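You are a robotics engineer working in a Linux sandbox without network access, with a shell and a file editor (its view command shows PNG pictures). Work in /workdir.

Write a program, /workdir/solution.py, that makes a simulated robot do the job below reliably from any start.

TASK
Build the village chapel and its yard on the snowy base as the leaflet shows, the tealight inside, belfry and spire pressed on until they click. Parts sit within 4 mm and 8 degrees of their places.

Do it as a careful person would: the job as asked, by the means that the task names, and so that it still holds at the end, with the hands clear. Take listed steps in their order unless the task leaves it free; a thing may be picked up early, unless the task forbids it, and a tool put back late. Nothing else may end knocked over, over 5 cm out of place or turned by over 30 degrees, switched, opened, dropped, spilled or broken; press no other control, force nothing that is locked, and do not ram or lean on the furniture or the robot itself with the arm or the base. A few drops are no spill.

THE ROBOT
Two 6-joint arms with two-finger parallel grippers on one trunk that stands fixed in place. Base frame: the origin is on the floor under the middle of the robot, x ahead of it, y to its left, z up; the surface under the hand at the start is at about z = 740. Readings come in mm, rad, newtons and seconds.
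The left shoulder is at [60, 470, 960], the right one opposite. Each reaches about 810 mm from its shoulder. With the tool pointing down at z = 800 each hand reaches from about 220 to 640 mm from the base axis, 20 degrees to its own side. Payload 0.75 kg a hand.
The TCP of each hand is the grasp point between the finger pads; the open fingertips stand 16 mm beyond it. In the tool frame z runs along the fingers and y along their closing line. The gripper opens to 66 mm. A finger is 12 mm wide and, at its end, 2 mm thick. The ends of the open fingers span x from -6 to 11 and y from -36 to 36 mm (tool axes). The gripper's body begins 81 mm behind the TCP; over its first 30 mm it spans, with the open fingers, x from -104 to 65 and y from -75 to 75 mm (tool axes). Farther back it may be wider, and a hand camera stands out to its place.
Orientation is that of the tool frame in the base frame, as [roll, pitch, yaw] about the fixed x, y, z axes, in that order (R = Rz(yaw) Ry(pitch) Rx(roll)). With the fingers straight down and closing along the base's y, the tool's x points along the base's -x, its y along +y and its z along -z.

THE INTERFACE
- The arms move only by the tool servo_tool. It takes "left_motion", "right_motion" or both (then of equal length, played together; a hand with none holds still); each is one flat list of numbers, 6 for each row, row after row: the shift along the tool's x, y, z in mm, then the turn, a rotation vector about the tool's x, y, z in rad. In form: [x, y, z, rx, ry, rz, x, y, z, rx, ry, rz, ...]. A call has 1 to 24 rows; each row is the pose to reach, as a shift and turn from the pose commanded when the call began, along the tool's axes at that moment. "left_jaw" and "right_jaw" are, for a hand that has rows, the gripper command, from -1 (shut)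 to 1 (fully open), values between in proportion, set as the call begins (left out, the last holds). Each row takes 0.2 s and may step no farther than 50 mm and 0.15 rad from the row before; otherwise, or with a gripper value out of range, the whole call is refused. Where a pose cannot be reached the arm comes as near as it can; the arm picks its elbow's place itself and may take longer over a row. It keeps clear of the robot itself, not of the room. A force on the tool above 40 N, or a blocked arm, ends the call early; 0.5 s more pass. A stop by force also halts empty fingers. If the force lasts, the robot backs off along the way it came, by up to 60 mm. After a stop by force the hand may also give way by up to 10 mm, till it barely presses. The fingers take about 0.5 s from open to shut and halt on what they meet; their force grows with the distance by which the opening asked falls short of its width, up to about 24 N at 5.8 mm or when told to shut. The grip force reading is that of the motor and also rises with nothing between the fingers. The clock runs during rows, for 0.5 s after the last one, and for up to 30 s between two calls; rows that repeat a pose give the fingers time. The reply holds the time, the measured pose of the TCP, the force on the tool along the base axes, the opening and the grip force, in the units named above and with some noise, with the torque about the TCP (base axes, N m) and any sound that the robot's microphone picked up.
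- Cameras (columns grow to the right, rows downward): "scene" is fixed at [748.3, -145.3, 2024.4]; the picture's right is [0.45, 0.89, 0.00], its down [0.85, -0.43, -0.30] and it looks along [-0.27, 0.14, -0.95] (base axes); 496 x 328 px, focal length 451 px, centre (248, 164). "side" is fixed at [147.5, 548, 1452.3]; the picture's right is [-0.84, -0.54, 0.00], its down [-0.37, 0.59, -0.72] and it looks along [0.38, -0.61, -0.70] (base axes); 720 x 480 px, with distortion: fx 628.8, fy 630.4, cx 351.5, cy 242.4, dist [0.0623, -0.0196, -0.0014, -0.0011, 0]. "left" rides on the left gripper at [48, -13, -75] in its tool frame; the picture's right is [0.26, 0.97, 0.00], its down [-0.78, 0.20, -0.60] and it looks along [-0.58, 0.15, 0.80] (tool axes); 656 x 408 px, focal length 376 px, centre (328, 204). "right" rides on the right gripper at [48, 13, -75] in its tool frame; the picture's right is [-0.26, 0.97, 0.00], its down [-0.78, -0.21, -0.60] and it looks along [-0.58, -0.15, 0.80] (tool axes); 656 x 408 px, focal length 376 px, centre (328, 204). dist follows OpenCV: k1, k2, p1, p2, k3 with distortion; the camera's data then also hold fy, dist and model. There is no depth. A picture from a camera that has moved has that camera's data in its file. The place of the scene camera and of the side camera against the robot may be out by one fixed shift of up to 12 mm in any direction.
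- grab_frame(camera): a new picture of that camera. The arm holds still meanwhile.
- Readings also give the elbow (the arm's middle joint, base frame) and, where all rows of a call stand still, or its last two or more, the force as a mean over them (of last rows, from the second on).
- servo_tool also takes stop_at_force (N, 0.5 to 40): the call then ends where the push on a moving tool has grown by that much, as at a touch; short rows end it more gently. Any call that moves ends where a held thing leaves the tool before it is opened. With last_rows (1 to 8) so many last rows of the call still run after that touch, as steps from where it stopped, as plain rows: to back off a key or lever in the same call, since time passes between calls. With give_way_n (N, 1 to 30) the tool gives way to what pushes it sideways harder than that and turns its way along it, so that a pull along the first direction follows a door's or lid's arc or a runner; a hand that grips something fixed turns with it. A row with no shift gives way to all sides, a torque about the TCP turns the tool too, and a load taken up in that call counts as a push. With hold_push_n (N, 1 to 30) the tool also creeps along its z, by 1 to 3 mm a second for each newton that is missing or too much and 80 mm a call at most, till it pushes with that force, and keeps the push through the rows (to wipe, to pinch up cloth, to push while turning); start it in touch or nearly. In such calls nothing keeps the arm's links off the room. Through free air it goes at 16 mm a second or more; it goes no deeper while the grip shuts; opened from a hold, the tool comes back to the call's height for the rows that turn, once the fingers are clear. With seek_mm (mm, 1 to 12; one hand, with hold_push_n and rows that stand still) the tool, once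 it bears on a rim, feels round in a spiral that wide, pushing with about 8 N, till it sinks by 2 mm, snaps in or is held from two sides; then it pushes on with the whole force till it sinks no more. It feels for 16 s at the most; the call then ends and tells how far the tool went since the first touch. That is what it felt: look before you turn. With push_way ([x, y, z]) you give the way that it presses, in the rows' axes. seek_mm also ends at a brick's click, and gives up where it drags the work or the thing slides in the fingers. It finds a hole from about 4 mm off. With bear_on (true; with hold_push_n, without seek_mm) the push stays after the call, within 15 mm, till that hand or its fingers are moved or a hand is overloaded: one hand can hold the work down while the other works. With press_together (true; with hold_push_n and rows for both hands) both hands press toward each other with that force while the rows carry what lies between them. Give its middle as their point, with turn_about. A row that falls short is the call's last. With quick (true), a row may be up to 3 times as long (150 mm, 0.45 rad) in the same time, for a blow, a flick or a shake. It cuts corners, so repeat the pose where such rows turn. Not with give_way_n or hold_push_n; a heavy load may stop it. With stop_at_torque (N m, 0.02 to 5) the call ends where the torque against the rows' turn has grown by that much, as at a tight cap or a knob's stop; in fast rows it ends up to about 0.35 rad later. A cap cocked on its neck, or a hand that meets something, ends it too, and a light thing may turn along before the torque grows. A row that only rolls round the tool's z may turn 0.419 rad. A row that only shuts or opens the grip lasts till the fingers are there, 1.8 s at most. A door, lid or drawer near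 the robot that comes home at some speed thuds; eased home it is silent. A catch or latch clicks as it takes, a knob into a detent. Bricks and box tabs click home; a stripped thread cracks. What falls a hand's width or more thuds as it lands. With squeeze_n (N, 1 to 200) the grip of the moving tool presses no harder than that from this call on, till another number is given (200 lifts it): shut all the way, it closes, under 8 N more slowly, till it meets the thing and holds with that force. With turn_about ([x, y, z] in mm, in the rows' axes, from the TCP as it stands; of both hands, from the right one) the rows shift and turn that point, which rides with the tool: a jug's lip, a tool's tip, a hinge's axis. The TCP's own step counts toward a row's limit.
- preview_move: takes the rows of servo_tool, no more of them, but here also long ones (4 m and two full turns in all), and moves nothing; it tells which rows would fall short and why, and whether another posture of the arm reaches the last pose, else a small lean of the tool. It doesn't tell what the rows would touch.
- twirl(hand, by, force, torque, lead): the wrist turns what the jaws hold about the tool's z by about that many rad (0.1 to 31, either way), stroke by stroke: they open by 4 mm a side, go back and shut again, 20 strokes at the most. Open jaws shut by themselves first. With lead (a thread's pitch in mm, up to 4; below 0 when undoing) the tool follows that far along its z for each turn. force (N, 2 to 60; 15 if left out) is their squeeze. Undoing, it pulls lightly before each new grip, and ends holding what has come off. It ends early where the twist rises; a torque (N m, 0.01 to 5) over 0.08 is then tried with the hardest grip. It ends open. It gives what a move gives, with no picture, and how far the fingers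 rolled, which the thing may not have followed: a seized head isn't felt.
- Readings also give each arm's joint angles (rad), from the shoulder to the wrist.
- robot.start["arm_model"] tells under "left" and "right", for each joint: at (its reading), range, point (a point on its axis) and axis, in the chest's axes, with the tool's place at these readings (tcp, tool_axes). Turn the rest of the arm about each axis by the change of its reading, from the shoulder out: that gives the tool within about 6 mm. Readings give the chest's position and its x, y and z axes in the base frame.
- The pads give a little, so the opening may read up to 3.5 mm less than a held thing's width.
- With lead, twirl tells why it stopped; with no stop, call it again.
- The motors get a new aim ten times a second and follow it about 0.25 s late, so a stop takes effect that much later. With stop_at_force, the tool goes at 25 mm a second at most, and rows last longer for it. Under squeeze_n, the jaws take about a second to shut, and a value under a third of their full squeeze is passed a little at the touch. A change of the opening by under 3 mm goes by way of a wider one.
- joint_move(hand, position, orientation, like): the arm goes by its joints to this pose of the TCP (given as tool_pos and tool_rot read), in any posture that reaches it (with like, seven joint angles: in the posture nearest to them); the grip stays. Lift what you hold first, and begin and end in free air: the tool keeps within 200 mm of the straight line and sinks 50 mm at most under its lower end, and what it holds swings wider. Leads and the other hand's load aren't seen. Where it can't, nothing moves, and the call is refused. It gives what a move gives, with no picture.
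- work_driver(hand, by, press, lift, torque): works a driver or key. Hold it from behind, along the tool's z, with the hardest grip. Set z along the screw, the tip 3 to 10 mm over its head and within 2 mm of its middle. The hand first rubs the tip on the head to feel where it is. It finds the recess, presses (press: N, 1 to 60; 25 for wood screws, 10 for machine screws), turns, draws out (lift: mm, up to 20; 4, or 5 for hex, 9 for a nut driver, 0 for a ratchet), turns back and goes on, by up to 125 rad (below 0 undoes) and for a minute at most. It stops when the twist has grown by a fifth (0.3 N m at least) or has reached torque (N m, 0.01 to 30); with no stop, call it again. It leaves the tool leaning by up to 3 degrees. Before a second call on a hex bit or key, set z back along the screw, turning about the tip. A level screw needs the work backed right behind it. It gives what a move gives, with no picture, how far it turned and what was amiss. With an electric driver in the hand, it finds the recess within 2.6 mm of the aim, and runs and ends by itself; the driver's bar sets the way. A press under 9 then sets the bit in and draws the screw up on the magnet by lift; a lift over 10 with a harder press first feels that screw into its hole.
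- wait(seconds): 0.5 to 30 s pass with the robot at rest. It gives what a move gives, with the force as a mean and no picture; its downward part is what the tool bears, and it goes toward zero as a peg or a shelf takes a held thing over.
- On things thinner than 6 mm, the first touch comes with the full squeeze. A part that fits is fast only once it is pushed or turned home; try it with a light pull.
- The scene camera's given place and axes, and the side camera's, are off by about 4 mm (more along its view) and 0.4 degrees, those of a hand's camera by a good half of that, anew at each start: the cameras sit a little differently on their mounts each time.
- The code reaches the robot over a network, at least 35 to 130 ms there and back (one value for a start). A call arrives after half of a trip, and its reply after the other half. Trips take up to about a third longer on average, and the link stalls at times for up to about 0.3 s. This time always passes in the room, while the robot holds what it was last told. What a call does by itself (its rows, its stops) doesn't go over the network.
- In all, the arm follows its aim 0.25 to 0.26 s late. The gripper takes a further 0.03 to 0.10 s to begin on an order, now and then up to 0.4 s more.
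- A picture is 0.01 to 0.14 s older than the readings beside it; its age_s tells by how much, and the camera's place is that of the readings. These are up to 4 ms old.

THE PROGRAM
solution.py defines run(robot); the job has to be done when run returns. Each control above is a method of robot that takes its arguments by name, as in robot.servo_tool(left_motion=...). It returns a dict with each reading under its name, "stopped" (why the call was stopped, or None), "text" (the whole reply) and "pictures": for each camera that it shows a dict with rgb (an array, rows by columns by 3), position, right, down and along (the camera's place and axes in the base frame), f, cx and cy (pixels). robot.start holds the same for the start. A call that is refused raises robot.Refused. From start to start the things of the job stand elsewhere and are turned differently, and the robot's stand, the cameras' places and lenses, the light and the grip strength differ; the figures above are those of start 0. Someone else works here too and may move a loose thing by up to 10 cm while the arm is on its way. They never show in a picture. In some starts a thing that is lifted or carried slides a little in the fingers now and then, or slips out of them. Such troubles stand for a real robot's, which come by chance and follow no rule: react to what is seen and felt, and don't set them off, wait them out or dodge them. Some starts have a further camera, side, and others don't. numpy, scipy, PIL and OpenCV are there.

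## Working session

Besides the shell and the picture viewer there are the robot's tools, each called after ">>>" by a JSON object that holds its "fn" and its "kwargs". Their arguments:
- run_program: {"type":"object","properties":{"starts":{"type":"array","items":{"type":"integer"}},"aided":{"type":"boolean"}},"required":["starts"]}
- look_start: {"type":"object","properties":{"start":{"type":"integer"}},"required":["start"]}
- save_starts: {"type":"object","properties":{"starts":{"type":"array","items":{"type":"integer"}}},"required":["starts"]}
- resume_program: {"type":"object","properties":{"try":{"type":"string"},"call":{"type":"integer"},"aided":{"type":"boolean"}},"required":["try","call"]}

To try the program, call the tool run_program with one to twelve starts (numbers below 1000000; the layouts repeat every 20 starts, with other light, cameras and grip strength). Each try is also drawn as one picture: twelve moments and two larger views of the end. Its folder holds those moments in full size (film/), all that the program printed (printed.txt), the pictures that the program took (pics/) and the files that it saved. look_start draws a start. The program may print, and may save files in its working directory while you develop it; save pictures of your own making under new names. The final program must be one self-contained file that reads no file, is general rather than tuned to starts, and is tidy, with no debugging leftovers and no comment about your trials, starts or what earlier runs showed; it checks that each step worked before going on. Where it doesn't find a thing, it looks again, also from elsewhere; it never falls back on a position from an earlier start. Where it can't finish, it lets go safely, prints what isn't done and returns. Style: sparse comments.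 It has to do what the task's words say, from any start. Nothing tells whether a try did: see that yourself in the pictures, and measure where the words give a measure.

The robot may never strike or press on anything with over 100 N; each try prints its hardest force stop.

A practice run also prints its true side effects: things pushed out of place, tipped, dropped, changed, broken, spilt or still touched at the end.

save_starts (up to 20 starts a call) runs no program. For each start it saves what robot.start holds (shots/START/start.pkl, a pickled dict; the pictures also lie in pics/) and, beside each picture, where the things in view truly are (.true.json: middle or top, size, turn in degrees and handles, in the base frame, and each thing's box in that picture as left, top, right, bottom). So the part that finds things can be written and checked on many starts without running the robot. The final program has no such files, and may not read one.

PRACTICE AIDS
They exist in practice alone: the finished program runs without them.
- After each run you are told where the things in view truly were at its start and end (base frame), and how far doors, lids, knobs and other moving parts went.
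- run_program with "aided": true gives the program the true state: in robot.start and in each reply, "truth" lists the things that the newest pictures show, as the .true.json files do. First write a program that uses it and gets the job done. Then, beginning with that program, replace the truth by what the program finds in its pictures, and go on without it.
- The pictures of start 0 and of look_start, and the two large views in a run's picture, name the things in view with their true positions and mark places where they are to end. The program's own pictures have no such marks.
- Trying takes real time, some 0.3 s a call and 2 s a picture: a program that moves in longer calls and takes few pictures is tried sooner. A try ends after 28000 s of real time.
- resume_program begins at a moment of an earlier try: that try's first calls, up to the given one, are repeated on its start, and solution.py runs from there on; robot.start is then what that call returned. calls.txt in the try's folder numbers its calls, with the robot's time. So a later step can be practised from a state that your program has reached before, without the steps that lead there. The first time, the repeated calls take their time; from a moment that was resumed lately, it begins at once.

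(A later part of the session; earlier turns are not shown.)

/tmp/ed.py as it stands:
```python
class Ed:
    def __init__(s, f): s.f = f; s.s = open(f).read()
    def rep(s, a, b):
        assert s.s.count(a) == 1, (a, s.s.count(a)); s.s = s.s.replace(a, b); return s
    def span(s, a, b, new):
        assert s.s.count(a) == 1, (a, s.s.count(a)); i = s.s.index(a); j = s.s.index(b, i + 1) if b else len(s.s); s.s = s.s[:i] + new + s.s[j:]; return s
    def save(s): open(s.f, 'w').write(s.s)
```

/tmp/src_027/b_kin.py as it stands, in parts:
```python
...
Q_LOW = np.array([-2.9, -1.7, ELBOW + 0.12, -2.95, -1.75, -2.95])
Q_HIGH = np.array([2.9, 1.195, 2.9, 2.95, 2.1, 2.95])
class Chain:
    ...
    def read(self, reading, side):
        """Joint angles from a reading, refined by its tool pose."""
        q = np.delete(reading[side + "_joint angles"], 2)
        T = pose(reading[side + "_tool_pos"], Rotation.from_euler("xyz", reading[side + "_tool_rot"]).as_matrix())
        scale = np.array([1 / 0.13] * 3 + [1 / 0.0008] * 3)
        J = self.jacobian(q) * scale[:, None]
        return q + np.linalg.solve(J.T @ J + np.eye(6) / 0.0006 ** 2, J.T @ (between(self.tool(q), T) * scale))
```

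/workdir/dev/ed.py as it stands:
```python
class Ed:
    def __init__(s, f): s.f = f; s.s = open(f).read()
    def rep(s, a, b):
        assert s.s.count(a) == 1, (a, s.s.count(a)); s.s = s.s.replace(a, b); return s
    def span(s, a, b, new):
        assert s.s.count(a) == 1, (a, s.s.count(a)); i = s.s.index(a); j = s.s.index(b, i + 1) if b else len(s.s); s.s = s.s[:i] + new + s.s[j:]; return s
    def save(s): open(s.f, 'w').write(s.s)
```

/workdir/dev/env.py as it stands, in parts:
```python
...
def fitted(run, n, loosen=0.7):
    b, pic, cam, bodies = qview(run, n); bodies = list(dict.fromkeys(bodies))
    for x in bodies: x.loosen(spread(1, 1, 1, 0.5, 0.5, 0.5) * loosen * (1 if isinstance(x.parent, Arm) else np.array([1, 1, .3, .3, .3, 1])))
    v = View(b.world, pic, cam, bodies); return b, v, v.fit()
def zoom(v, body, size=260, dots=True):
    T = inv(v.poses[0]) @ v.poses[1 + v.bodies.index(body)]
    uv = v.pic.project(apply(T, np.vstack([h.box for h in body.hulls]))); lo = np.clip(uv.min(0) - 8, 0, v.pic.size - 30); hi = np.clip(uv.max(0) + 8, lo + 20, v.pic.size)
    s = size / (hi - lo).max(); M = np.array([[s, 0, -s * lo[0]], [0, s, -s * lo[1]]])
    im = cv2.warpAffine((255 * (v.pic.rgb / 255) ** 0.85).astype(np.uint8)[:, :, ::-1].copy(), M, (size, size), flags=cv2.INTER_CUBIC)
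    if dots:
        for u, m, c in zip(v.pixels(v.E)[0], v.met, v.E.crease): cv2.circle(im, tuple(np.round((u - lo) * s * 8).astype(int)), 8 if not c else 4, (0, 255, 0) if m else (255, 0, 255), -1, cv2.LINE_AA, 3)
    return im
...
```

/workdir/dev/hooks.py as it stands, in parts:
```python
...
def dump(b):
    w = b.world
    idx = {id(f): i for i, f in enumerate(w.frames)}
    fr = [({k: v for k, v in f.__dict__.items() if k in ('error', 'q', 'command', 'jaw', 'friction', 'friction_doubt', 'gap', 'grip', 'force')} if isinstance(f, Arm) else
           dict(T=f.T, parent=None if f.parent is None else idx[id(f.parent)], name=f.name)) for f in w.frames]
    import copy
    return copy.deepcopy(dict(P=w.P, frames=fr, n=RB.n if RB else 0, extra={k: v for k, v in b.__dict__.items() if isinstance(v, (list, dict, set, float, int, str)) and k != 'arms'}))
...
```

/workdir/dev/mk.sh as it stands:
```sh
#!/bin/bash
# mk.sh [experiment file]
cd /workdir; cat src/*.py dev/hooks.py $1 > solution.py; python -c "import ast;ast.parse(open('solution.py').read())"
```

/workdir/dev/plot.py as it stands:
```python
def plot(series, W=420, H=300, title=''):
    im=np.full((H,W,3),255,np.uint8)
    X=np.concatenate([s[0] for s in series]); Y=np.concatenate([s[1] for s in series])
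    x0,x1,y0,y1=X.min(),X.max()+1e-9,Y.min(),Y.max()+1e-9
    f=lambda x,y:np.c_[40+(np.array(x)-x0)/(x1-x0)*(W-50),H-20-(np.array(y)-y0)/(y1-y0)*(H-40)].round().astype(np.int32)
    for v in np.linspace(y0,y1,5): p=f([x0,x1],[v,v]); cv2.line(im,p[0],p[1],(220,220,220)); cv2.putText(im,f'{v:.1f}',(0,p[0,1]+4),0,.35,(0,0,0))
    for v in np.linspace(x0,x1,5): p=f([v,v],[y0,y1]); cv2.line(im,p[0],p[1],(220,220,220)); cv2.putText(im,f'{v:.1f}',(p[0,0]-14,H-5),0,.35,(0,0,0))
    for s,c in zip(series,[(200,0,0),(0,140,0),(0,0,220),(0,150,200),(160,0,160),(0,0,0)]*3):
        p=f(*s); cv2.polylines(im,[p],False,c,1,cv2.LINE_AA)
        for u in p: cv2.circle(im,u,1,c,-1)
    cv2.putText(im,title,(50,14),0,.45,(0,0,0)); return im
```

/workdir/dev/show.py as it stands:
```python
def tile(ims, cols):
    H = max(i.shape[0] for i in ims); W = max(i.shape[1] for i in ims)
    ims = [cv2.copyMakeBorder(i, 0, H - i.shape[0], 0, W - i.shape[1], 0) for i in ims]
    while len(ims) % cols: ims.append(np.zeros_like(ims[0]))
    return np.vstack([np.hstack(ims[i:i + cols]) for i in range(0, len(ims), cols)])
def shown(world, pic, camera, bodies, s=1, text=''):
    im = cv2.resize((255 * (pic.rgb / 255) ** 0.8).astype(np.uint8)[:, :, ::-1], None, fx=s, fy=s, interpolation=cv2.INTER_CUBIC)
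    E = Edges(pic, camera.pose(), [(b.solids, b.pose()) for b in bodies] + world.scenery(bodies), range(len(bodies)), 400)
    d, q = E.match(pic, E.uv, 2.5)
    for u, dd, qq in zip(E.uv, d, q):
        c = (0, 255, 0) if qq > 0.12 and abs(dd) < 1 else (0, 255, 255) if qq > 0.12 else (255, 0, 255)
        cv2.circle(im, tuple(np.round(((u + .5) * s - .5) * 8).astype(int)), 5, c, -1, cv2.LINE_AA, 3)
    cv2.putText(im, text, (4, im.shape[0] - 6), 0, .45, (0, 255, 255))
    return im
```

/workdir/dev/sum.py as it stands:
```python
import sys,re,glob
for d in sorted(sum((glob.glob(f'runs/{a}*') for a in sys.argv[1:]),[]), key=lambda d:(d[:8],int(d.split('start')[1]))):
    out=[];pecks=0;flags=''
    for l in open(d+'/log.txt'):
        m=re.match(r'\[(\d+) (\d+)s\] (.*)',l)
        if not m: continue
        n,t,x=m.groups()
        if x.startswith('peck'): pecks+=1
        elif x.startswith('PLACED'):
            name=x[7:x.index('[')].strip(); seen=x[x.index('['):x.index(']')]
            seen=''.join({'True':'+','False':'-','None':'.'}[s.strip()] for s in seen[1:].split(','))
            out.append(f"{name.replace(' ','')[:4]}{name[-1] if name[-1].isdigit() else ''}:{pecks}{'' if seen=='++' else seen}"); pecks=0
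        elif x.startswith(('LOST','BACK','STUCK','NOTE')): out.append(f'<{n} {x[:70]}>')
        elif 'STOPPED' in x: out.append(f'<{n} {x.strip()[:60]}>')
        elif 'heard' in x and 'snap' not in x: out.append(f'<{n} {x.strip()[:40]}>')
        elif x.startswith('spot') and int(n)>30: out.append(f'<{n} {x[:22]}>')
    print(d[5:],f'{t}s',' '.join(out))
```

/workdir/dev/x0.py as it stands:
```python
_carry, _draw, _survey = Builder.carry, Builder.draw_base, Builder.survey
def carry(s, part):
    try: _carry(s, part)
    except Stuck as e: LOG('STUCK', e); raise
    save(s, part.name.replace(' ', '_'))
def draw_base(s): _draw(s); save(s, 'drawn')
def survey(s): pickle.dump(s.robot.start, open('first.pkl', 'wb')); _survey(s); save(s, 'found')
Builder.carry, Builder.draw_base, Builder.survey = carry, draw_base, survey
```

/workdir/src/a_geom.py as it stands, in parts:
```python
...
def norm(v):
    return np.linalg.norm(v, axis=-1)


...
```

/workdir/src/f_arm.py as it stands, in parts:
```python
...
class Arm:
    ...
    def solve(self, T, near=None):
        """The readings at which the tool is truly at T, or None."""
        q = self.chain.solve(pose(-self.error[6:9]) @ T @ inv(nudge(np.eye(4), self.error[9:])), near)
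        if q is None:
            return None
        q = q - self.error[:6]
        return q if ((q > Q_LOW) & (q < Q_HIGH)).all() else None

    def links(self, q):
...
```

```bash
cd /workdir; awk '/PLAN fence 2/{f=1} /BACK/{if(f){print; exit}} f' runs/027_start30/log.txt | cut -c1-190 | tail -22; sed -i "s/('error', 'q', 'command', 'jaw', 'friction', 'friction_doubt', 'gap', 'grip', 'force')/('error', 'q', 'command', 'friction', 'friction_doubt', 'gap', 'force')/" dev/hooks.py; dev/mk.sh dev/x0.py
```

```text
[511 657s]   move left True at [377.9 193.1 796.7] miss [-0.83  0.02  0.48] dq [ 0. -2.  1.  0.  4. -3.] F [ 0.  -1.2  1.6] gap 15.9
[512 657s]   move left True at [378.  192.5 792.3] miss [-0.71 -0.62 -0.86] dq [ 1.  2.  0.  7. -0. -5.] F [-2.   1.8  2. ] gap 15.9
[513 658s]   move left True at [377.6 193.2 783.3] miss [-1.16  0.06 -0.86] dq [ 0.  3. -2. -2.  7.  2.] F [-2.   1.   1.7] gap 15.9
[514 659s]   view 514_0 left fence 2:30/34 |u| 0.8 moved [-0.22 -0.2   0.11  0.03 -0.02  0.01]
[516 660s]   move left True at [378.9 192.8 798.5] miss [0.88 0.05 1.09] dq [ 1. -3. -1. -6. -2.  4.] F [ 0.6 -0.2 -3.2] gap 3.0
[517 661s]   move left True at [379.9 192.4 820.8] miss [ 1.07 -0.47  0.31] dq [ 1.  0. -2. -3. -3.  2.] F [ 0.5  0.5 -3.3] gap 3.0
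[518 665s]   move left True at [422.8 -66.7 820.5] miss [-2.8   1.05 -1.71] dq [  3. -14.  32.  -1. -13.   1.] F [ 2.  -1.9  1.5] gap 3.0
[519 666s]   view 519_0 left ['fence 2', 'base'] None
[520 667s]   move left True at [426.1 -66.3 802.8] miss [ 0.42  1.53 -4.36] dq [-3.  5.  5.  3. -4. -5.] F [-6.6  9.2  1.1] gap 3.0
[521 671s]   move right True at [ 491.7 -164.1  814.2] miss [-1.48 -2.48 -8.3 ] dq [-2. 11.  8. -6. -5.  6.] F [-8.5 -2.6  0.5] gap 66.1
[522 672s]   view 522_0 right fence 2:33/37 base:120/133 |u| 1.4 moved [ 1.52 -1.42 -1.25 -1.23 -1.53  0.26]
[523 673s]   move left True at [426.9 -67.3 803.9] miss [ 0.75  0.45 -0.02] dq [-2.  0. -0.  1. -0. -1.] F [-1.3  1.4  1.9] gap 3.0
[525 675s]   view 524_0 right fence 2:39/43 base:122/132 |u| 1.2 moved [ 0.56  0.06 -0.41  0.19 -0.64  0.01]
[525 675s]   view 525_0 left ['fence 2', 'base'] None
[526 676s]   move left True at [426.  -67.2 801.2] miss [-0.13  0.67  0.55] dq [-1. -8. 14.  1. -6. -2.] F [-5.4  8.   0.9] gap 3.0
[526 676s] peck 0 [-0.67 -0.17 13.05 -0.03 -0.03 -0.  ]
[527 677s]   move left True at [426.4 -69.8 798. ] miss [ 0.25 -1.9   2.89] dq [  0.   2. -12.   4.   3.   2.] F [-2.8  5.1  3.2] gap 3.0
[528 679s]   move left True at [426.7 -68.6 799.3] miss [ 0.59 -0.78 -1.32] dq [  0.  15. -25.  -2.  11.  -1.] F [-6.1  8.4  2. ] gap 3.0
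[528 679s] peck 1 [ 0.71  0.72 11.21  0.1   0.07 -0.18]
[529 680s]   move left True at [425.6 -67.1 792.4] miss [-0.56  0.71 -2.77] dq [  1.  -5.  20.  -1. -14.  -2.] F [ 8.5 -9.1 -1.8] gap 3.0
[530 681s]   view 530_0 right fence 2:19/21 base:103/112 |u| 0.7 moved [ 0.16 -0.05  0.04 -0.08 -0.11  0.01]
[530 681s] BACK the place of the fence is out of reach
```

```bash
cd /workdir; cat > /tmp/e.py <<'E'
exec(open('dev/ed.py').read())
Ed('src/f_arm.py').rep('''        q = q - self.error[:6]
        return q if ((q > Q_LOW) & (q < Q_HIGH)).all() else None
''', '''        within = np.clip(q - self.error[:6], Q_LOW, Q_HIGH)
        return within if norm(within + self.error[:6] - q) < 0.012 else None
''').save()
E
python /tmp/e.py; dev/mk.sh dev/x0.py
```

```text
(no output)
```

>>> {"fn": "run_program", "kwargs": {"starts": [54,44,33,58,29,56,45,50]}}

```text
start 54: the program ran to its end; ended at 990 s after 693 calls; force stops 0; side effects: none; picture: runs/028_start54/film.png
truly, at the start (base frame, mm): snowy base middle [545.0, -8.0, 750.0], turned -94.0 degrees; battery tealight middle [351.0, -257.0, 761.0], turned -89.0 degrees; door gable middle [592.0, 216.0, 804.0], turned -91.0 degrees; window gable middle [631.0, 215.0, 804.0], turned -91.0 degrees; chapel wall middle [514.0, 218.0, 778.0], turned -91.0 degrees; chapel wall middle [553.0, 217.0, 778.0], turned -91.0 degrees; snowy roof middle [567.0, -235.0, 784.0], turned -84.0 degrees; picket fence middle [358.0, 221.0, 766.0], turned -91.0 degrees; picket fence middle [397.0, 220.0, 766.0], turned -91.0 degrees; picket fence middle [436.0, 219.0, 766.0], turned -91.0 degrees; picket fence middle [475.0, 219.0, 766.0], turned -91.0 degrees; snowman middle [351.0, 50.0, 776.0], turned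 -91.0 degrees; brush tree middle [350.0, -10.0, 781.0], turned -91.0 degrees; brush tree middle [350.0, -70.0, 781.0], turned -91.0 degrees; street lantern middle [349.0, -130.0, 790.0], turned -91.0 degrees; tall brush tree middle [349.0, -190.0, 796.0], turned -91.0 degrees
truly, at the end (base frame, mm): snowy base middle [505.0, -2.0, 750.0], turned -94.0 degrees; battery tealight middle [531.0, 16.0, 770.0], turned 176.0 degrees; door gable middle [495.0, 19.0, 807.0], turned -94.0 degrees; window gable middle [569.0, 14.0, 807.0], turned -94.0 degrees; chapel wall middle [529.0, -21.0, 792.0], turned -4.0 degrees; chapel wall middle [535.0, 54.0, 792.0], turned -4.0 degrees; snowy roof middle [534.0, 16.0, 850.0], turned -94.0 degrees; picket fence middle [454.0, -111.0, 769.0], turned 176.0 degrees; picket fence middle [420.0, -35.0, 769.0], turned -94.0 degrees; picket fence middle [429.0, 76.0, 769.0], turned -94.0 degrees; picket fence middle [472.0, 114.0, 769.0], turned -4.0 degrees; snowman middle [461.0, -49.0, 779.0], turned -94.0 degrees; brush tree middle [578.0, 99.0, 784.0], turned -64.0 degrees; brush tree middle [513.0, -99.0, 784.0], turned 41.0 degrees; street lantern middle [465.0, 73.0, 793.0], turned -35.0 degrees; tall brush tree middle [566.0, -87.0, 799.0], turned -124.0 degrees
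The chapel and its yard are built.

start 44: the program ran to its end; ended at 1025 s after 714 calls; force stops 0; side effects: none; picture: runs/028_start44/film.png
truly, at the start (base frame, mm): snowy base middle [490.0, -18.0, 750.0], turned -84.0 degrees; battery tealight middle [369.0, -278.0, 761.0], turned -90.0 degrees; door gable middle [582.0, 211.0, 804.0], turned -86.0 degrees; window gable middle [621.0, 214.0, 804.0], turned -86.0 degrees; chapel wall middle [505.0, 206.0, 778.0], turned -86.0 degrees; chapel wall middle [544.0, 208.0, 778.0], turned -86.0 degrees; snowy roof middle [573.0, -248.0, 784.0], turned -90.0 degrees; picket fence middle [349.0, 196.0, 766.0], turned -86.0 degrees; picket fence middle [388.0, 198.0, 766.0], turned -86.0 degrees; picket fence middle [427.0, 201.0, 766.0], turned -86.0 degrees; picket fence middle [466.0, 203.0, 766.0], turned -86.0 degrees; snowman middle [316.0, 71.0, 776.0], turned -84.0 degrees; brush tree middle [322.0, 11.0, 781.0], turned -84.0 degrees; brush tree middle [328.0, -49.0, 781.0], turned -84.0 degrees; street lantern middle [334.0, -108.0, 790.0], turned -84.0 degrees; tall brush tree middle [340.0, -168.0, 796.0], turned -84.0 degrees
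truly, at the end (base frame, mm): snowy base middle [491.0, -19.0, 750.0], turned -84.0 degrees; battery tealight middle [514.0, 4.0, 770.0], turned 127.0 degrees; door gable middle [477.0, 0.0, 807.0], turned -83.0 degrees; window gable middle [551.0, 8.0, 807.0], turned -83.0 degrees; chapel wall middle [518.0, -33.0, 792.0], turned 7.0 degrees; chapel wall middle [509.0, 40.0, 792.0], turned 7.0 degrees; snowy roof middle [515.0, 4.0, 850.0], turned -83.0 degrees; picket fence middle [462.0, -136.0, 769.0], turned -173.0 degrees; picket fence middle [414.0, -67.0, 769.0], turned -84.0 degrees; picket fence middle [401.0, 43.0, 769.0], turned -84.0 degrees; picket fence middle [437.0, 88.0, 769.0], turned 6.0 degrees; snowman middle [457.0, -73.0, 779.0], turned -84.0 degrees; brush tree middle [544.0, 94.0, 784.0], turned -53.0 degrees; brush tree middle [517.0, -112.0, 784.0], turned 37.0 degrees; street lantern middle [437.0, 47.0, 793.0], turned -9.0 degrees; tall brush tree middle [567.0, -91.0, 799.0], turned 170.0 degrees
The chapel and its yard are built.

start 33: the program ran to its end; ended at 1003 s after 707 calls; force stops 0; side effects: none; picture: runs/028_start33/film.png
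truly, at the start (base frame, mm): snowy base middle [500.0, -11.0, 750.0], turned -95.0 degrees; battery tealight middle [372.0, -286.0, 761.0], turned -88.0 degrees; door gable middle [596.0, 208.0, 804.0], turned -92.0 degrees; window gable middle [635.0, 206.0, 804.0], turned -92.0 degrees; chapel wall middle [518.0, 210.0, 778.0], turned -92.0 degrees; chapel wall middle [557.0, 209.0, 778.0], turned -92.0 degrees; snowy roof middle [547.0, -232.0, 784.0], turned -89.0 degrees; picket fence middle [362.0, 215.0, 766.0], turned -92.0 degrees; picket fence middle [401.0, 213.0, 766.0], turned -92.0 degrees; picket fence middle [440.0, 212.0, 766.0], turned -92.0 degrees; picket fence middle [479.0, 211.0, 766.0], turned -92.0 degrees; snowman middle [303.0, 54.0, 776.0], turned -94.0 degrees; brush tree middle [299.0, -6.0, 781.0], turned -94.0 degrees; brush tree middle [295.0, -66.0, 781.0], turned -94.0 degrees; street lantern middle [292.0, -126.0, 790.0], turned -94.0 degrees; tall brush tree middle [288.0, -185.0, 796.0], turned -94.0 degrees
truly, at the end (base frame, mm): snowy base middle [475.0, -6.0, 750.0], turned -95.0 degrees; battery tealight middle [502.0, 12.0, 770.0], turned -124.0 degrees; door gable middle [465.0, 15.0, 807.0], turned -95.0 degrees; window gable middle [540.0, 8.0, 807.0], turned -95.0 degrees; chapel wall middle [499.0, -26.0, 792.0], turned -5.0 degrees; chapel wall middle [506.0, 48.0, 792.0], turned -5.0 degrees; snowy roof middle [505.0, 11.0, 850.0], turned -95.0 degrees; picket fence middle [423.0, -115.0, 769.0], turned 175.0 degrees; picket fence middle [390.0, -39.0, 769.0], turned -95.0 degrees; picket fence middle [400.0, 73.0, 769.0], turned -95.0 degrees; picket fence middle [444.0, 110.0, 769.0], turned -5.0 degrees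; snowman middle [431.0, -52.0, 779.0], turned -96.0 degrees; brush tree middle [549.0, 94.0, 784.0], turned -65.0 degrees; brush tree middle [482.0, -103.0, 784.0], turned 85.0 degrees; street lantern middle [436.0, 70.0, 793.0], turned -19.0 degrees; tall brush tree middle [536.0, -92.0, 799.0], turned -126.0 degrees
The chapel and its yard are built.

start 58: the program ran to its end; ended at 1003 s after 682 calls; force stops 0; side effects: none; picture: runs/028_start58/film.png
truly, at the start (base frame, mm): snowy base middle [534.0, -34.0, 750.0], turned -94.0 degrees; battery tealight middle [341.0, -288.0, 761.0], turned -84.0 degrees; door gable middle [588.0, 203.0, 804.0], turned -92.0 degrees; window gable middle [627.0, 202.0, 804.0], turned -92.0 degrees; chapel wall middle [510.0, 205.0, 778.0], turned -92.0 degrees; chapel wall middle [549.0, 204.0, 778.0], turned -92.0 degrees; snowy roof middle [573.0, -248.0, 784.0], turned -90.0 degrees; picket fence middle [354.0, 209.0, 766.0], turned -92.0 degrees; picket fence middle [393.0, 208.0, 766.0], turned -92.0 degrees; picket fence middle [432.0, 207.0, 766.0], turned -92.0 degrees; picket fence middle [471.0, 206.0, 766.0], turned -92.0 degrees; snowman middle [363.0, 98.0, 776.0], turned -94.0 degrees; brush tree middle [359.0, 38.0, 781.0], turned -94.0 degrees; brush tree middle [354.0, -22.0, 781.0], turned -94.0 degrees; street lantern middle [349.0, -82.0, 790.0], turned -94.0 degrees; tall brush tree middle [345.0, -142.0, 796.0], turned -94.0 degrees
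truly, at the end (base frame, mm): snowy base middle [492.0, -27.0, 750.0], turned -94.0 degrees; battery tealight middle [519.0, -9.0, 770.0], turned 92.0 degrees; door gable middle [481.0, -6.0, 807.0], turned -94.0 degrees; window gable middle [556.0, -12.0, 807.0], turned -94.0 degrees; chapel wall middle [516.0, -46.0, 792.0], turned -4.0 degrees; chapel wall middle [521.0, 27.0, 792.0], turned -4.0 degrees; snowy roof middle [520.0, -9.0, 850.0], turned -94.0 degrees; picket fence middle [441.0, -137.0, 769.0], turned -4.0 degrees; picket fence middle [407.0, -61.0, 769.0], turned 86.0 degrees; picket fence middle [415.0, 50.0, 769.0], turned -94.0 degrees; picket fence middle [459.0, 88.0, 769.0], turned -4.0 degrees; snowman middle [448.0, -74.0, 779.0], turned -94.0 degrees; brush tree middle [565.0, 73.0, 784.0], turned -169.0 degrees; brush tree middle [500.0, -124.0, 784.0], turned 145.0 degrees; street lantern middle [451.0, 48.0, 793.0], turned -22.0 degrees; tall brush tree middle [553.0, -112.0, 799.0], turned -65.0 degrees
The chapel and its yard are built.

start 29: the program ran to its end; ended at 759 s after 543 calls; force stops 0; side effects: none; picture: runs/028_start29/film.png
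truly, at the start (base frame, mm): snowy base middle [493.0, -25.0, 750.0], turned -81.0 degrees; battery tealight middle [330.0, -208.0, 761.0], turned -95.0 degrees; door gable middle [566.0, 219.0, 804.0], turned -89.0 degrees; window gable middle [605.0, 220.0, 804.0], turned -89.0 degrees; chapel wall middle [488.0, 217.0, 778.0], turned -89.0 degrees; chapel wall middle [527.0, 218.0, 778.0], turned -89.0 degrees; snowy roof middle [573.0, -248.0, 784.0], turned -90.0 degrees; picket fence middle [332.0, 214.0, 766.0], turned -89.0 degrees; picket fence middle [371.0, 215.0, 766.0], turned -89.0 degrees; picket fence middle [410.0, 216.0, 766.0], turned -89.0 degrees; picket fence middle [449.0, 217.0, 766.0], turned -89.0 degrees; snowman middle [288.0, 100.0, 776.0], turned -88.0 degrees; brush tree middle [290.0, 40.0, 781.0], turned -88.0 degrees; brush tree middle [292.0, -20.0, 781.0], turned -88.0 degrees; street lantern middle [294.0, -80.0, 790.0], turned -88.0 degrees; tall brush tree middle [296.0, -140.0, 796.0], turned -88.0 degrees
truly, at the end (base frame, mm): snowy base middle [474.0, -12.0, 750.0], turned -80.0 degrees; battery tealight middle [495.0, 12.0, 770.0], turned -175.0 degrees; door gable middle [458.0, 6.0, 807.0], turned -80.0 degrees; window gable middle [532.0, 19.0, 807.0], turned -80.0 degrees; chapel wall middle [501.0, -24.0, 792.0], turned 10.0 degrees; chapel wall middle [489.0, 49.0, 792.0], turned 10.0 degrees; snowy roof middle [498.0, 13.0, 850.0], turned -81.0 degrees; picket fence middle [333.0, 214.0, 766.0], turned -89.0 degrees; picket fence middle [372.0, 215.0, 766.0], turned -89.0 degrees; picket fence middle [411.0, 216.0, 766.0], turned -89.0 degrees; picket fence middle [450.0, 217.0, 766.0], turned -89.0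 degrees; snowman middle [288.0, 100.0, 776.0], turned -88.0 degrees; brush tree middle [290.0, 40.0, 781.0], turned -88.0 degrees; brush tree middle [292.0, -20.0, 781.0], turned -88.0 degrees; street lantern middle [294.0, -80.0, 790.0], turned -88.0 degrees; tall brush tree middle [296.0, -140.0, 796.0], turned -88.0 degrees
Stopped, because the spire doesn't go in. Not in place: spire, tree 1, tree 2, tall tree, lantern, snowman, fence 1, fence 2, fence 3, fence 4.

start 56: the program ran to its end; ended at 913 s after 626 calls; force stops 0; side effects: none; picture: runs/028_start56/film.png
truly, at the start (base frame, mm): snowy base middle [474.0, -24.0, 750.0], turned -94.0 degrees; battery tealight middle [308.0, -284.0, 761.0], turned -86.0 degrees; door gable middle [581.0, 200.0, 804.0], turned -86.0 degrees; window gable middle [620.0, 202.0, 804.0], turned -86.0 degrees; chapel wall middle [503.0, 195.0, 778.0], turned -86.0 degrees; chapel wall middle [542.0, 197.0, 778.0], turned -86.0 degrees; snowy roof middle [594.0, -242.0, 784.0], turned -85.0 degrees; picket fence middle [347.0, 184.0, 766.0], turned -86.0 degrees; picket fence middle [386.0, 187.0, 766.0], turned -86.0 degrees; picket fence middle [425.0, 189.0, 766.0], turned -86.0 degrees; picket fence middle [464.0, 192.0, 766.0], turned -86.0 degrees; snowman middle [310.0, 84.0, 776.0], turned -87.0 degrees; brush tree middle [314.0, 24.0, 781.0], turned -87.0 degrees; brush tree middle [317.0, -36.0, 781.0], turned -87.0 degrees; street lantern middle [321.0, -96.0, 790.0], turned -87.0 degrees; tall brush tree middle [324.0, -156.0, 796.0], turned -87.0 degrees
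truly, at the end (base frame, mm): snowy base middle [474.0, -23.0, 750.0], turned -94.0 degrees; battery tealight middle [501.0, -5.0, 770.0], turned 60.0 degrees; door gable middle [464.0, -2.0, 807.0], turned -94.0 degrees; window gable middle [538.0, -7.0, 807.0], turned -94.0 degrees; chapel wall middle [499.0, -42.0, 792.0], turned -4.0 degrees; chapel wall middle [504.0, 32.0, 792.0], turned -4.0 degrees; snowy roof middle [502.0, -5.0, 849.0], turned -94.0 degrees; picket fence middle [426.0, -133.0, 769.0], turned 176.0 degrees; picket fence middle [390.0, -57.0, 775.0], turned -94.0 degrees; picket fence middle [398.0, 53.0, 769.0], turned -94.0 degrees; picket fence middle [440.0, 92.0, 769.0], turned -4.0 degrees; snowman middle [431.0, -71.0, 779.0], turned -94.0 degrees; brush tree middle [546.0, 79.0, 784.0], turned -94.0 degrees; brush tree middle [484.0, -120.0, 784.0], turned 131.0 degrees; street lantern middle [433.0, 51.0, 793.0], turned -19.0 degrees; tall brush tree middle [538.0, -107.0, 799.0], turned -63.0 degrees
The chapel and its yard are built.

start 45: the program ran to its end; ended at 947 s after 646 calls; force stops 0; side effects: none; picture: runs/028_start45/film.png
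truly, at the start (base frame, mm): snowy base middle [486.0, -22.0, 750.0], turned -100.0 degrees; battery tealight middle [305.0, -272.0, 761.0], turned -97.0 degrees; door gable middle [574.0, 214.0, 804.0], turned -89.0 degrees; window gable middle [613.0, 215.0, 804.0], turned -89.0 degrees; chapel wall middle [496.0, 212.0, 778.0], turned -89.0 degrees; chapel wall middle [535.0, 213.0, 778.0], turned -89.0 degrees; snowy roof middle [573.0, -248.0, 784.0], turned -90.0 degrees; picket fence middle [340.0, 209.0, 766.0], turned -89.0 degrees; picket fence middle [379.0, 209.0, 766.0], turned -89.0 degrees; picket fence middle [418.0, 210.0, 766.0], turned -89.0 degrees; picket fence middle [457.0, 211.0, 766.0], turned -89.0 degrees; snowman middle [318.0, 55.0, 776.0], turned -92.0 degrees; brush tree middle [316.0, -5.0, 781.0], turned -92.0 degrees; brush tree middle [314.0, -64.0, 781.0], turned -92.0 degrees; street lantern middle [313.0, -124.0, 790.0], turned -92.0 degrees; tall brush tree middle [311.0, -184.0, 796.0], turned -92.0 degrees
truly, at the end (base frame, mm): snowy base middle [469.0, -20.0, 750.0], turned -101.0 degrees; battery tealight middle [498.0, -5.0, 770.0], turned 177.0 degrees; door gable middle [461.0, 2.0, 807.0], turned -101.0 degrees; window gable middle [534.0, -12.0, 807.0], turned -101.0 degrees; chapel wall middle [491.0, -42.0, 792.0], turned 169.0 degrees; chapel wall middle [505.0, 31.0, 792.0], turned -11.0 degrees; snowy roof middle [499.0, -5.0, 850.0], turned -101.0 degrees; picket fence middle [406.0, -123.0, 769.0], turned 169.0 degrees; picket fence middle [381.0, -44.0, 769.0], turned -101.0 degrees; picket fence middle [402.0, 65.0, 769.0], turned -101.0 degrees; picket fence middle [449.0, 98.0, 769.0], turned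 -11.0 degrees; snowman middle [420.0, -62.0, 779.0], turned -101.0 degrees; brush tree middle [553.0, 71.0, 784.0], turned -86.0 degrees; brush tree middle [467.0, -117.0, 784.0], turned 94.0 degrees; street lantern middle [437.0, 59.0, 793.0], turned -26.0 degrees; tall brush tree middle [521.0, -112.0, 799.0], turned 109.0 degrees
The chapel and its yard are built.

start 50: the program ran to its end; ended at 951 s after 646 calls; force stops 0; side effects: none; picture: runs/028_start50/film.png
truly, at the start (base frame, mm): snowy base middle [504.0, -12.0, 750.0], turned -92.0 degrees; battery tealight middle [320.0, -242.0, 761.0], turned -55.0 degrees; door gable middle [573.0, 197.0, 804.0], turned -95.0 degrees; window gable middle [612.0, 194.0, 804.0], turned -95.0 degrees; chapel wall middle [495.0, 204.0, 778.0], turned -95.0 degrees; chapel wall middle [534.0, 201.0, 778.0], turned -95.0 degrees; snowy roof middle [566.0, -237.0, 784.0], turned -97.0 degrees; picket fence middle [340.0, 216.0, 766.0], turned -95.0 degrees; picket fence middle [378.0, 213.0, 766.0], turned -95.0 degrees; picket fence middle [417.0, 210.0, 766.0], turned -95.0 degrees; picket fence middle [456.0, 207.0, 766.0], turned -95.0 degrees; snowman middle [339.0, 79.0, 776.0], turned -90.0 degrees; brush tree middle [339.0, 19.0, 781.0], turned -90.0 degrees; brush tree middle [339.0, -41.0, 781.0], turned -90.0 degrees; street lantern middle [339.0, -101.0, 790.0], turned -90.0 degrees; tall brush tree middle [339.0, -161.0, 796.0], turned -90.0 degrees
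truly, at the end (base frame, mm): snowy base middle [505.0, -13.0, 750.0], turned -92.0 degrees; battery tealight middle [531.0, 7.0, 770.0], turned -162.0 degrees; door gable middle [494.0, 8.0, 807.0], turned -92.0 degrees; window gable middle [568.0, 5.0, 807.0], turned -92.0 degrees; chapel wall middle [530.0, -31.0, 792.0], turned -2.0 degrees; chapel wall middle [532.0, 43.0, 792.0], turned -2.0 degrees; snowy roof middle [532.0, 7.0, 849.0], turned -92.0 degrees; picket fence middle [459.0, -124.0, 769.0], turned 178.0 degrees; picket fence middle [421.0, -50.0, 769.0], turned 88.0 degrees; picket fence middle [425.0, 62.0, 769.0], turned 88.0 degrees; picket fence middle [466.0, 101.0, 769.0], turned -2.0 degrees; snowman middle [463.0, -61.0, 779.0], turned -94.0 degrees; brush tree middle [573.0, 91.0, 784.0], turned -167.0 degrees; brush tree middle [517.0, -109.0, 784.0], turned 133.0 degrees; street lantern middle [461.0, 60.0, 793.0], turned -17.0 degrees; tall brush tree middle [570.0, -95.0, 799.0], turned -107.0 degrees
The chapel and its yard are built.
```

```bash
cd /workdir; python dev/sum.py 028; awk '/PLAN fence 2/{f=1} /PLAN fence 3/{f=0} f' runs/028_start56/log.txt | cut -c1-190 | tail -32
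```

```text
028_start29 733s teal:1 door:1 wind:1 wall1:28 wall2:3 roof:0 belf:1 spir:1+. <409 NOTE confirm spire True [-2.66  2.7   0.1   0.43 -0.82  0.  ]> <412 NOTE confirm spire True [-2.75  2.89 -0.01  0.9  -0.02  0.01]> <415 NOTE confirm spire True [-2.91  2.89 -0.19  0.41  0.12  0.01]> <479 BACK the spire doesn't go in> <538 STUCK the spire doesn't go in>
028_start33 875s teal:1 door:1 wind:3 wall1:3+- wall2:3+. roof:0 belf:1 spir:1+. tree1:1 tree2:1 tall:1 lant:2 snow:1 fenc1:6 fenc1:1 fenc2:1 fenc3:1 fenc4:1
028_start44 938s teal:1 door:3 wind:1 wall1:4+- wall2:5+. roof:0 belf:1 spir:1+. tree1:1 tree2:1 tall:3 lant:1 snow:1 fenc1:1 fenc1:1 fenc2:1 fenc2:1 fenc3:1 fenc4:1
028_start45 858s teal:1 door:1 wind:4 wall1:3+- wall2:3+. roof:0 belf:1 spir:5+. tree1:1 tree2:1 tall:1 lant:1 snow:1 fenc1:1 fenc2:1 fenc3:1 fenc4:1+-
028_start50 868s teal:1 door:4 wind:1 wall1:3+- wall2:3+. roof:0 belf:1 spir:2+. tree1:1 tree2:7 tall:1 lant:1 snow:1 fenc1:1 fenc2:2 fenc3:1 fenc4:1
028_start54 875s teal:1 door:1 wind:4 wall1:5+. wall2:3 roof:0 belf:1 spir:2+. tree1:1 tree2:1 tall:2 lant:1 snow:1 fenc1:1 fenc1:1 fenc2:1 fenc3:1 fenc4:1
028_start56 843s teal:1 door:1 wind:3 wall1:4+- wall2:3+. roof:0 belf:1 spir:1+. tree1:1 tree2:1 tall:1+- lant:1 snow:1 fenc1:1 fenc2:2+- fenc3:1 fenc4:1
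028_start58 871s teal:1 door:1 wind:3 wall1:4 wall2:3 roof:0 belf:1 spir:1+. tree1:1 tree2:1 tall:1 lant:1 snow:1 fenc1:1 fenc1:1+- fenc2:1 fenc3:1 fenc4:1
[532 734s]   move left True at [386.1 168.6 827.1] miss [ 2.02 -0.31  3.33] dq [-0. -8.  0. -4. -5.  1.] F [ 0.2  0.4 -3.7] gap 3.1
[533 736s]   move left True at [384.5 -71.9 820.2] miss [-0.79  1.93 -3.91] dq [-2. -1. 15.  4. -7. -2.] F [-6.4  8.2  0.9] gap 3.1
[534 737s]   view 534_0 left fence 2:15/17 base:16/16 |u| 0.8 moved [-0.48 -0.09  0.25  0.02 -0.25 -0.12]
[535 738s]   move left True at [384.4 -72.8 805.5] miss [-0.86  1.82 -3.37] dq [-0.  7. -4. -2. 10.  1.] F [-4.9  6.9  1.1] gap 3.1
[536 741s]   move right True at [ 329.6 -166.   856.8] miss [-1.64 -4.27 -5.77] dq [ -7.   8.   7.  11.   5. -14.] F [0.7 0.4 2.2] gap 65.8
[537 742s]   view 537_0 right fence 2:43/45 base:184/199 |u| 0.6 moved [ 0.37 -0.   -0.15 -0.08 -0.16 -0.09]
[538 743s]   move left True at [386.5 -75.4 807. ] miss [ 1.27 -0.62  2.18] dq [  0.   3. -13.  -5.   8.   5.] F [ 0.4  0.1 -2.2] gap 3.1
[540 744s]   view 539_0 right fence 2:28/39 base:188/199 |u| 0.4 moved [-0.06 -0.   -0.04  0.04 -0.06 -0.03]
[540 744s]   view 540_0 left fence 2:15/16 base:7/7 |u| 0.3 moved [ 0.01  0.    0.03 -0.03  0.04  0.02]
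[541 744s]   move left True at [385.8 -76.  800.8] miss [ 0.56 -1.25 -0.52] dq [ -0.   6. -10.   1.   1.  -1.] F [-3.6  5.   0.7] gap 3.1
[541 744s] peck 0 [ 1.34  0.67 11.96  0.05 -0.17 -0.05] [0. 0.]
[542 745s]   move left True at [386.  -75.7 798.2] miss [ 0.79 -0.93  2.34] dq [  0.   6. -20.  -3.  14.   5.] F [ 2.2 -1.5  2.9] gap 3.1
[543 747s]   move left True at [384.8 -74.7 795.5] miss [-0.25 -0.18 -5.81] dq [ -0.   3.  15.   5. -22.  -1.] F [  6.3 -10.8   6.2] gap 3.1
[543 747s] peck 1 [ 0.13 -0.48  6.66 -0.03 -0.28  0.21] [-0.27 -0.19]
[544 748s]   move left True at [385.  -73.3 797.2] miss [-0.07  1.15  1.43] dq [-1. -2. -2.  1.  9. -3.] F [-5.6  6.1  0.6] gap 3.1
[545 749s]   view 545_0 right fence 2:15/23 base:180/198 |u| 0.6 moved [-0.08 -0.18  0.02 -0.1   0.14  0.01]
[546 750s]   move left True at [385.1 -75.5 791.4] miss [ 0.05 -1.03  5.15] dq [ -0. -10.   4.   3.  -0.  -1.] F [ 0.7 -1.7  5.5] gap 3.1
[546 750s] seat [ 1.04  0.01  2.6   0.11 -0.42 -0.03] [ 0.7 -1.7  5.5] 
[547 752s]   move left True at [385.6 -76.6 790.3] miss [ 0.52 -2.19  6.54] dq [  2.  -5. -10.  -2.   7.   5.] F [-2.1  0.2  4.5] gap 3.1
[547 752s] seat [ 2.11  0.65  1.5   0.28 -0.33  0.1 ] [-2.1  0.2  4.5] 
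[548 753s]   move left True at [385.2 -77.  789.7] miss [ 0.14 -2.58  8.93] dq [  2.  -9. -11.   1.  11.   2.] F [-2.2  1.8  7.7] gap 3.1
[548 753s] seat [ 2.6   0.29  0.87  0.23 -0.45 -0.09] [-2.2  1.8  7.7] 
[551 756s]   view 550_0 right fence 2:10/20 base:183/196 |u| 0.3 moved [-0.16 -0.1   0.05 -0.24  0.23 -0.12]
[551 756s]   view 551_0 left ['fence 2', 'base'] None
[551 756s] seated [ 1.08 -0.34  1.25 -0.37  0.03 -0.25]
[553 758s]   move left True at [384.9 -72.9 816.3] miss [ 0.03  2.21 -3.89] dq [-4.  9. -6.  5. 10. -5.] F [-0.1  1.1 -2.1] gap 16.0
[554 760s]   view 554_0 right fence 2:13/28 base:187/200 |u| 0.8 moved [-0.21 -0.06  0.7  -0.13 -0.17 -0.03]
[555 760s]   view 555_0 left fence 2:16/37 base:45/45 |u| 0.9 moved [-0.03 -0.25  0.39  0.18  0.08  0.09]
[555 760s]   view 555_1 left base:45/45 |u| 0.7 moved [-0.32 -0.07  0.19 -0.02  0.04 -0.01]
[555 760s] PLACED fence 2 [True, False] [-0.41 -0.14  0.68 -0.14 -0.16 -0.01]
[556 762s]   move right True at [ 383.1 -445.6 1157.5] miss [0.27 0.43 4.51] dq [  8.  -3. -10. -11.   1.   8.] F [ 0.8  0.5 -3.3] gap 65.8
[556 762s] saved fence_2
```

```bash
cd /workdir; awk '/PLAN belfry/{f=1} f' runs/028_start29/log.txt | grep -v "  move" | cut -c1-170 | head -70
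```

```text
[344 469s] PLAN belfry right 0.77 roof [ 0.   0.  76.5] [ 0.  0. 20.] 28 25
[346 472s]   view 346_0 right belfry:118/119 |u| 0.5 moved [ 0.06 -0.19 -0.2  -0.04 -0.04  0.  ]
[346 472s] PLAN belfry right 0.77 roof [ 0.   0.  76.5] [-0.  0. 20.] 28 25
[349 477s]   view 349_0 right belfry:80/98 |u| 0.5 moved [ 0.22  0.23 -0.17  0.    0.03 -0.  ]
[353 479s]   view 353_0 right belfry:104/119 |u| 0.3 moved [ 0.05  0.06 -0.07 -0.01 -0.02 -0.  ]
[358 488s]   view 358_0 right belfry:94/110 roof:62/63 base:5/5 |u| 0.6 moved [ 0.08 -0.09 -0.07 -0.26 -0.02  0.05]
[362 497s]   view 362_0 left belfry:91/102 roof:122/129 base:27/27 |u| 0.7 moved [ 0.03 -0.08  0.11 -0.08  0.12  0.01]
[365 499s]   view 364_0 left belfry:88/101 roof:116/123 base:26/26 |u| 0.6 moved [-0.04  0.01 -0.05 -0.06  0.1   0.03]
[365 499s]   view 365_0 right belfry:94/108 roof:53/56 base:7/7 |u| 1.5 moved [-0.01  0.04 -0.03  0.1  -0.07 -0.04]
[366 500s] peck 0 [ 0.54 -1.55 13.15 -0.28 -0.07  0.07] [0. 0.]
[368 502s]   view 368_0 left belfry:91/99 roof:101/107 base:26/26 |u| 1.0 moved [-0.08 -0.15  0.25 -0.01  0.08  0.  ]
[369 503s]   text ['heard: snap'] {'heard': 'snap'}
[369 503s] seat [-0.73  0.7   0.83  0.01  0.26 -0.3 ] [1.  1.1 5.9] snap
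[373 507s]   view 373_0 left belfry:100/118 roof:82/91 base:24/24 |u| 1.1 moved [-0.56  0.79  0.65 -0.02  0.06  0.04]
[374 508s]   view 374_0 right belfry:87/101 roof:41/42 base:6/6 |u| 0.9 moved [ 0.12 -0.27 -0.14  0.01 -0.15 -0.  ]
[374 508s] PLACED belfry [True, True] [-0.34  0.41  0.59 -0.03 -0.06 -0.  ]
[376 511s] saved belfry
[376 512s] PLAN spire right 1.67 belfry [ 0.   0.  32.1] [-0.  0. 10.] 31.4 30
[378 515s]   view 378_0 right spire:50/55 |u| 0.3 moved [ 0.4   0.62 -0.02  0.01 -0.02  0.  ]
[378 516s] PLAN spire right 1.67 belfry [ 0.   0.  32.1] [ 0.  0. 10.] 31.4 30
[380 518s]   view 380_0 right ['spire'] None
[384 520s]   view 384_0 right ['spire'] None
[390 530s]   view 390_0 right spire:0/0 belfry:0/0 base:220/220 |u| 0.8 moved [-0.   -0.01  0.01 -0.   -0.01  0.  ]
[393 536s]   view 393_0 left spire:61/62 belfry:62/73 base:220/220 |u| 0.8 moved [ 0.22 -0.31 -0.1  -0.14 -0.16  0.05]
[396 538s]   view 395_0 left spire:57/61 belfry:56/66 base:220/220 |u| 0.8 moved [ 0.02 -0.08 -0.09 -0.01  0.02 -0.01]
[396 538s]   view 396_0 right spire:0/0 belfry:0/0 base:215/215 |u| 0.9 moved [ 0.08  0.13 -0.02  0.04  0.01 -0.02]
[397 539s] peck 0 [ 0.38  0.52  9.45 -0.02 -0.17 -0.18] [0. 0.]
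[399 540s]   view 399_0 left spire:49/55 belfry:39/52 base:220/220 |u| 0.7 moved [-0.09 -0.01  0.05 -0.08  0.07  0.02]
[400 542s] seat [-0.49 -0.02  0.75 -0.07  0.21 -0.05] [6.2 3.5 2.7] 
[401 543s]   text ['heard: snap'] {'heard': 'snap'}
[401 543s] seat [-2.4   1.35 -0.19 -0.    0.91 -0.45] [ 4.4  2.2 11.5] snap
[405 547s]   view 405_0 left spire:63/66 belfry:7/28 base:220/220 |u| 2.8 moved [-2.36  2.42 -0.71 -0.19 -0.03 -0.05]
[405 547s]   view 405_1 left spire:62/66 base:220/220 |u| 2.8 moved [-2.34  2.43 -0.74 -0.16 -0.02 -0.05]
[406 547s]   view 406_0 right spire:0/0 belfry:0/0 base:218/220 |u| 0.5 moved [ 0.15 -0.07 -0.01 -0.   -0.02  0.03]
[406 547s] PLACED spire [True, None] [-2.14  2.43 -0.66 -0.11  0.01  0.  ]
[409 553s]   view 409_0 right spire:63/74 belfry:5/55 base:143/143 |u| 0.7 moved [-0.5   0.66  0.75  0.55 -0.87  0.12]
[409 553s]   view 409_1 right spire:63/74 base:143/143 |u| 0.7 moved [-0.54  0.66  0.75  0.56 -0.85  0.12]
[409 553s] NOTE confirm spire True [-2.66  2.7   0.1   0.43 -0.82  0.  ]
[412 558s]   view 412_0 left spire:64/77 belfry:7/57 base:72/73 |u| 0.5 moved [ 0.1  -0.01  0.02  0.44  0.81 -0.04]
[412 558s]   view 412_1 left spire:65/77 base:72/73 |u| 0.5 moved [ 0.1  -0.    0.03  0.5   0.79 -0.04]
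[412 558s] NOTE confirm spire True [-2.75  2.89 -0.01  0.9  -0.02  0.01]
[415 563s]   view 415_0 right spire:72/76 belfry:5/58 base:109/109 |u| 0.4 moved [ 0.17 -0.05 -0.12 -0.49  0.12  0.  ]
[415 564s]   view 415_1 right spire:70/75 base:109/109 |u| 0.4 moved [ 0.17 -0.07 -0.11 -0.47  0.13 -0.  ]
[415 564s] NOTE confirm spire True [-2.91  2.89 -0.19  0.41  0.12  0.01]
[415 564s] PLAN spire right 1.08 belfry [ 0.   0.  32.1] [ 0.  0. 10.] 31.4 30
[417 567s]   view 417_0 right spire:59/63 belfry:7/49 |u| 0.3 moved [ 0.04 -0.24  0.06 -0.41 -0.13  0.  ]
[417 567s]   view 417_1 right spire:59/63 |u| 0.3 moved [ 0.05 -0.23  0.08 -0.4  -0.13  0.  ]
[417 568s] PLAN spire right 1.08 belfry [ 0.   0.  32.1] [ 0.  0. 10.] 31.4 30
[419 571s]   view 419_0 right spire:46/52 belfry:0/0 |u| 0.5 moved [-0.34 -0.17  0.29 -0.02  0.05  0.  ]
[423 574s]   view 423_0 right spire:73/77 |u| 0.5 moved [-0.02 -0.21  0.03  0.01 -0.03 -0.01]
[430 580s]   view 430_0 right spire:64/75 belfry:4/52 base:0/0 |u| 2.2 moved [-0.43  0.19  2.6  -0.49 -0.35  0.1 ]
[430 580s]   view 430_1 right spire:64/75 base:0/0 |u| 2.2 moved [-0.44  0.19  2.6  -0.5  -0.36  0.1 ]
[433 586s]   view 433_0 left spire:47/52 belfry:23/102 base:182/220 |u| 1.0 moved [-0.45  0.33  0.1   0.4   0.59  0.  ]
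[433 586s]   view 433_1 left spire:47/52 base:182/220 |u| 0.9 moved [-0.47  0.32  0.1   0.4   0.6  -0.01]
[436 588s]   view 435_0 left spire:46/52 belfry:24/96 base:183/220 |u| 1.6 moved [ 0.    0.2   0.14 -0.02 -0.01  0.03]
[436 588s]   view 435_1 left spire:45/51 base:183/220 |u| 1.5 moved [-0.01  0.19  0.15 -0.01 -0.01  0.01]
[436 588s]   view 436_0 right spire:70/76 belfry:17/56 base:0/0 |u| 1.3 moved [ 0.01 -0.02 -0.04  0.04 -0.03 -0.07]
[436 588s]   view 436_1 right spire:70/76 base:0/0 |u| 0.2 moved [ 0.03 -0.02 -0.03  0.02 -0.06 -0.01]
[437 589s] peck 0 [-1.27 -0.46 15.98  0.03  0.29  0.17] [0. 0.]
[439 591s]   view 439_0 left spire:49/52 belfry:21/71 base:196/220 |u| 0.9 moved [-0.25  0.12  0.02 -0.04  0.02  0.01]
[439 591s]   view 439_1 left spire:49/52 base:198/220 |u| 0.8 moved [-0.24  0.12  0.02 -0.04  0.01  0.02]
[440 592s] seat [-1.63  0.97 -0.03  0.24  0.56  0.21] [1.2 1.6 8.1] 
[441 594s] seat [-2.32  1.46 -0.01  0.45  0.83  0.2 ] [-0.2 -0.1  9.4] 
[442 595s] seat [-2.    1.28  0.09  0.42  0.77 -0.06] [-1.4 -1.3  4.4] 
[443 597s] seat [-3.45  2.45 -0.06  0.88  1.63  0.34] [ 1.9  3.3 14.2] 
[444 599s] seat [-4.61  3.08 -0.21  1.08  2.11  0.46] [ 2.2  1.2 15.2] 
[449 610s]   view 449_0 left spire:53/65 belfry:17/121 base:41/46 |u| 1.8 moved [ 0.15 -0.07  0.25 -0.73 -0.35  0.12]
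[449 610s]   view 449_1 left spire:56/66 base:42/48 |u| 1.3 moved [ 0.09  0.08  0.25 -0.75 -0.35  0.11]
[452 612s]   view 451_0 left spire:67/69 belfry:18/112 base:41/47 |u| 1.2 moved [-0.04 -0.2   0.21 -0.7  -0.6   0.16]
[452 612s]   view 451_1 left spire:67/69 base:41/47 |u| 1.2 moved [-0.04 -0.2   0.21 -0.71 -0.6   0.16]
```

```bash
cd /workdir; cat > dev/t1.py <<'E'
exec(open('dev/env.py').read())
ims=[]
for n in (539,545,550,554,555):
    b,v,sh = fitted('028_start56',n,0.1); t=b.world['fence 2']
    ims += [zoom(v,t,380,True)]
for n in (539,545,550,554,555):
    b,v,sh = fitted('028_start56',n,0.1); t=b.world['fence 2']
    ims += [zoom(v,t,380,False)]
cv2.imwrite('view/m.png', tile(ims,5))
E
python dev/t1.py
```

```text
(no output)
```

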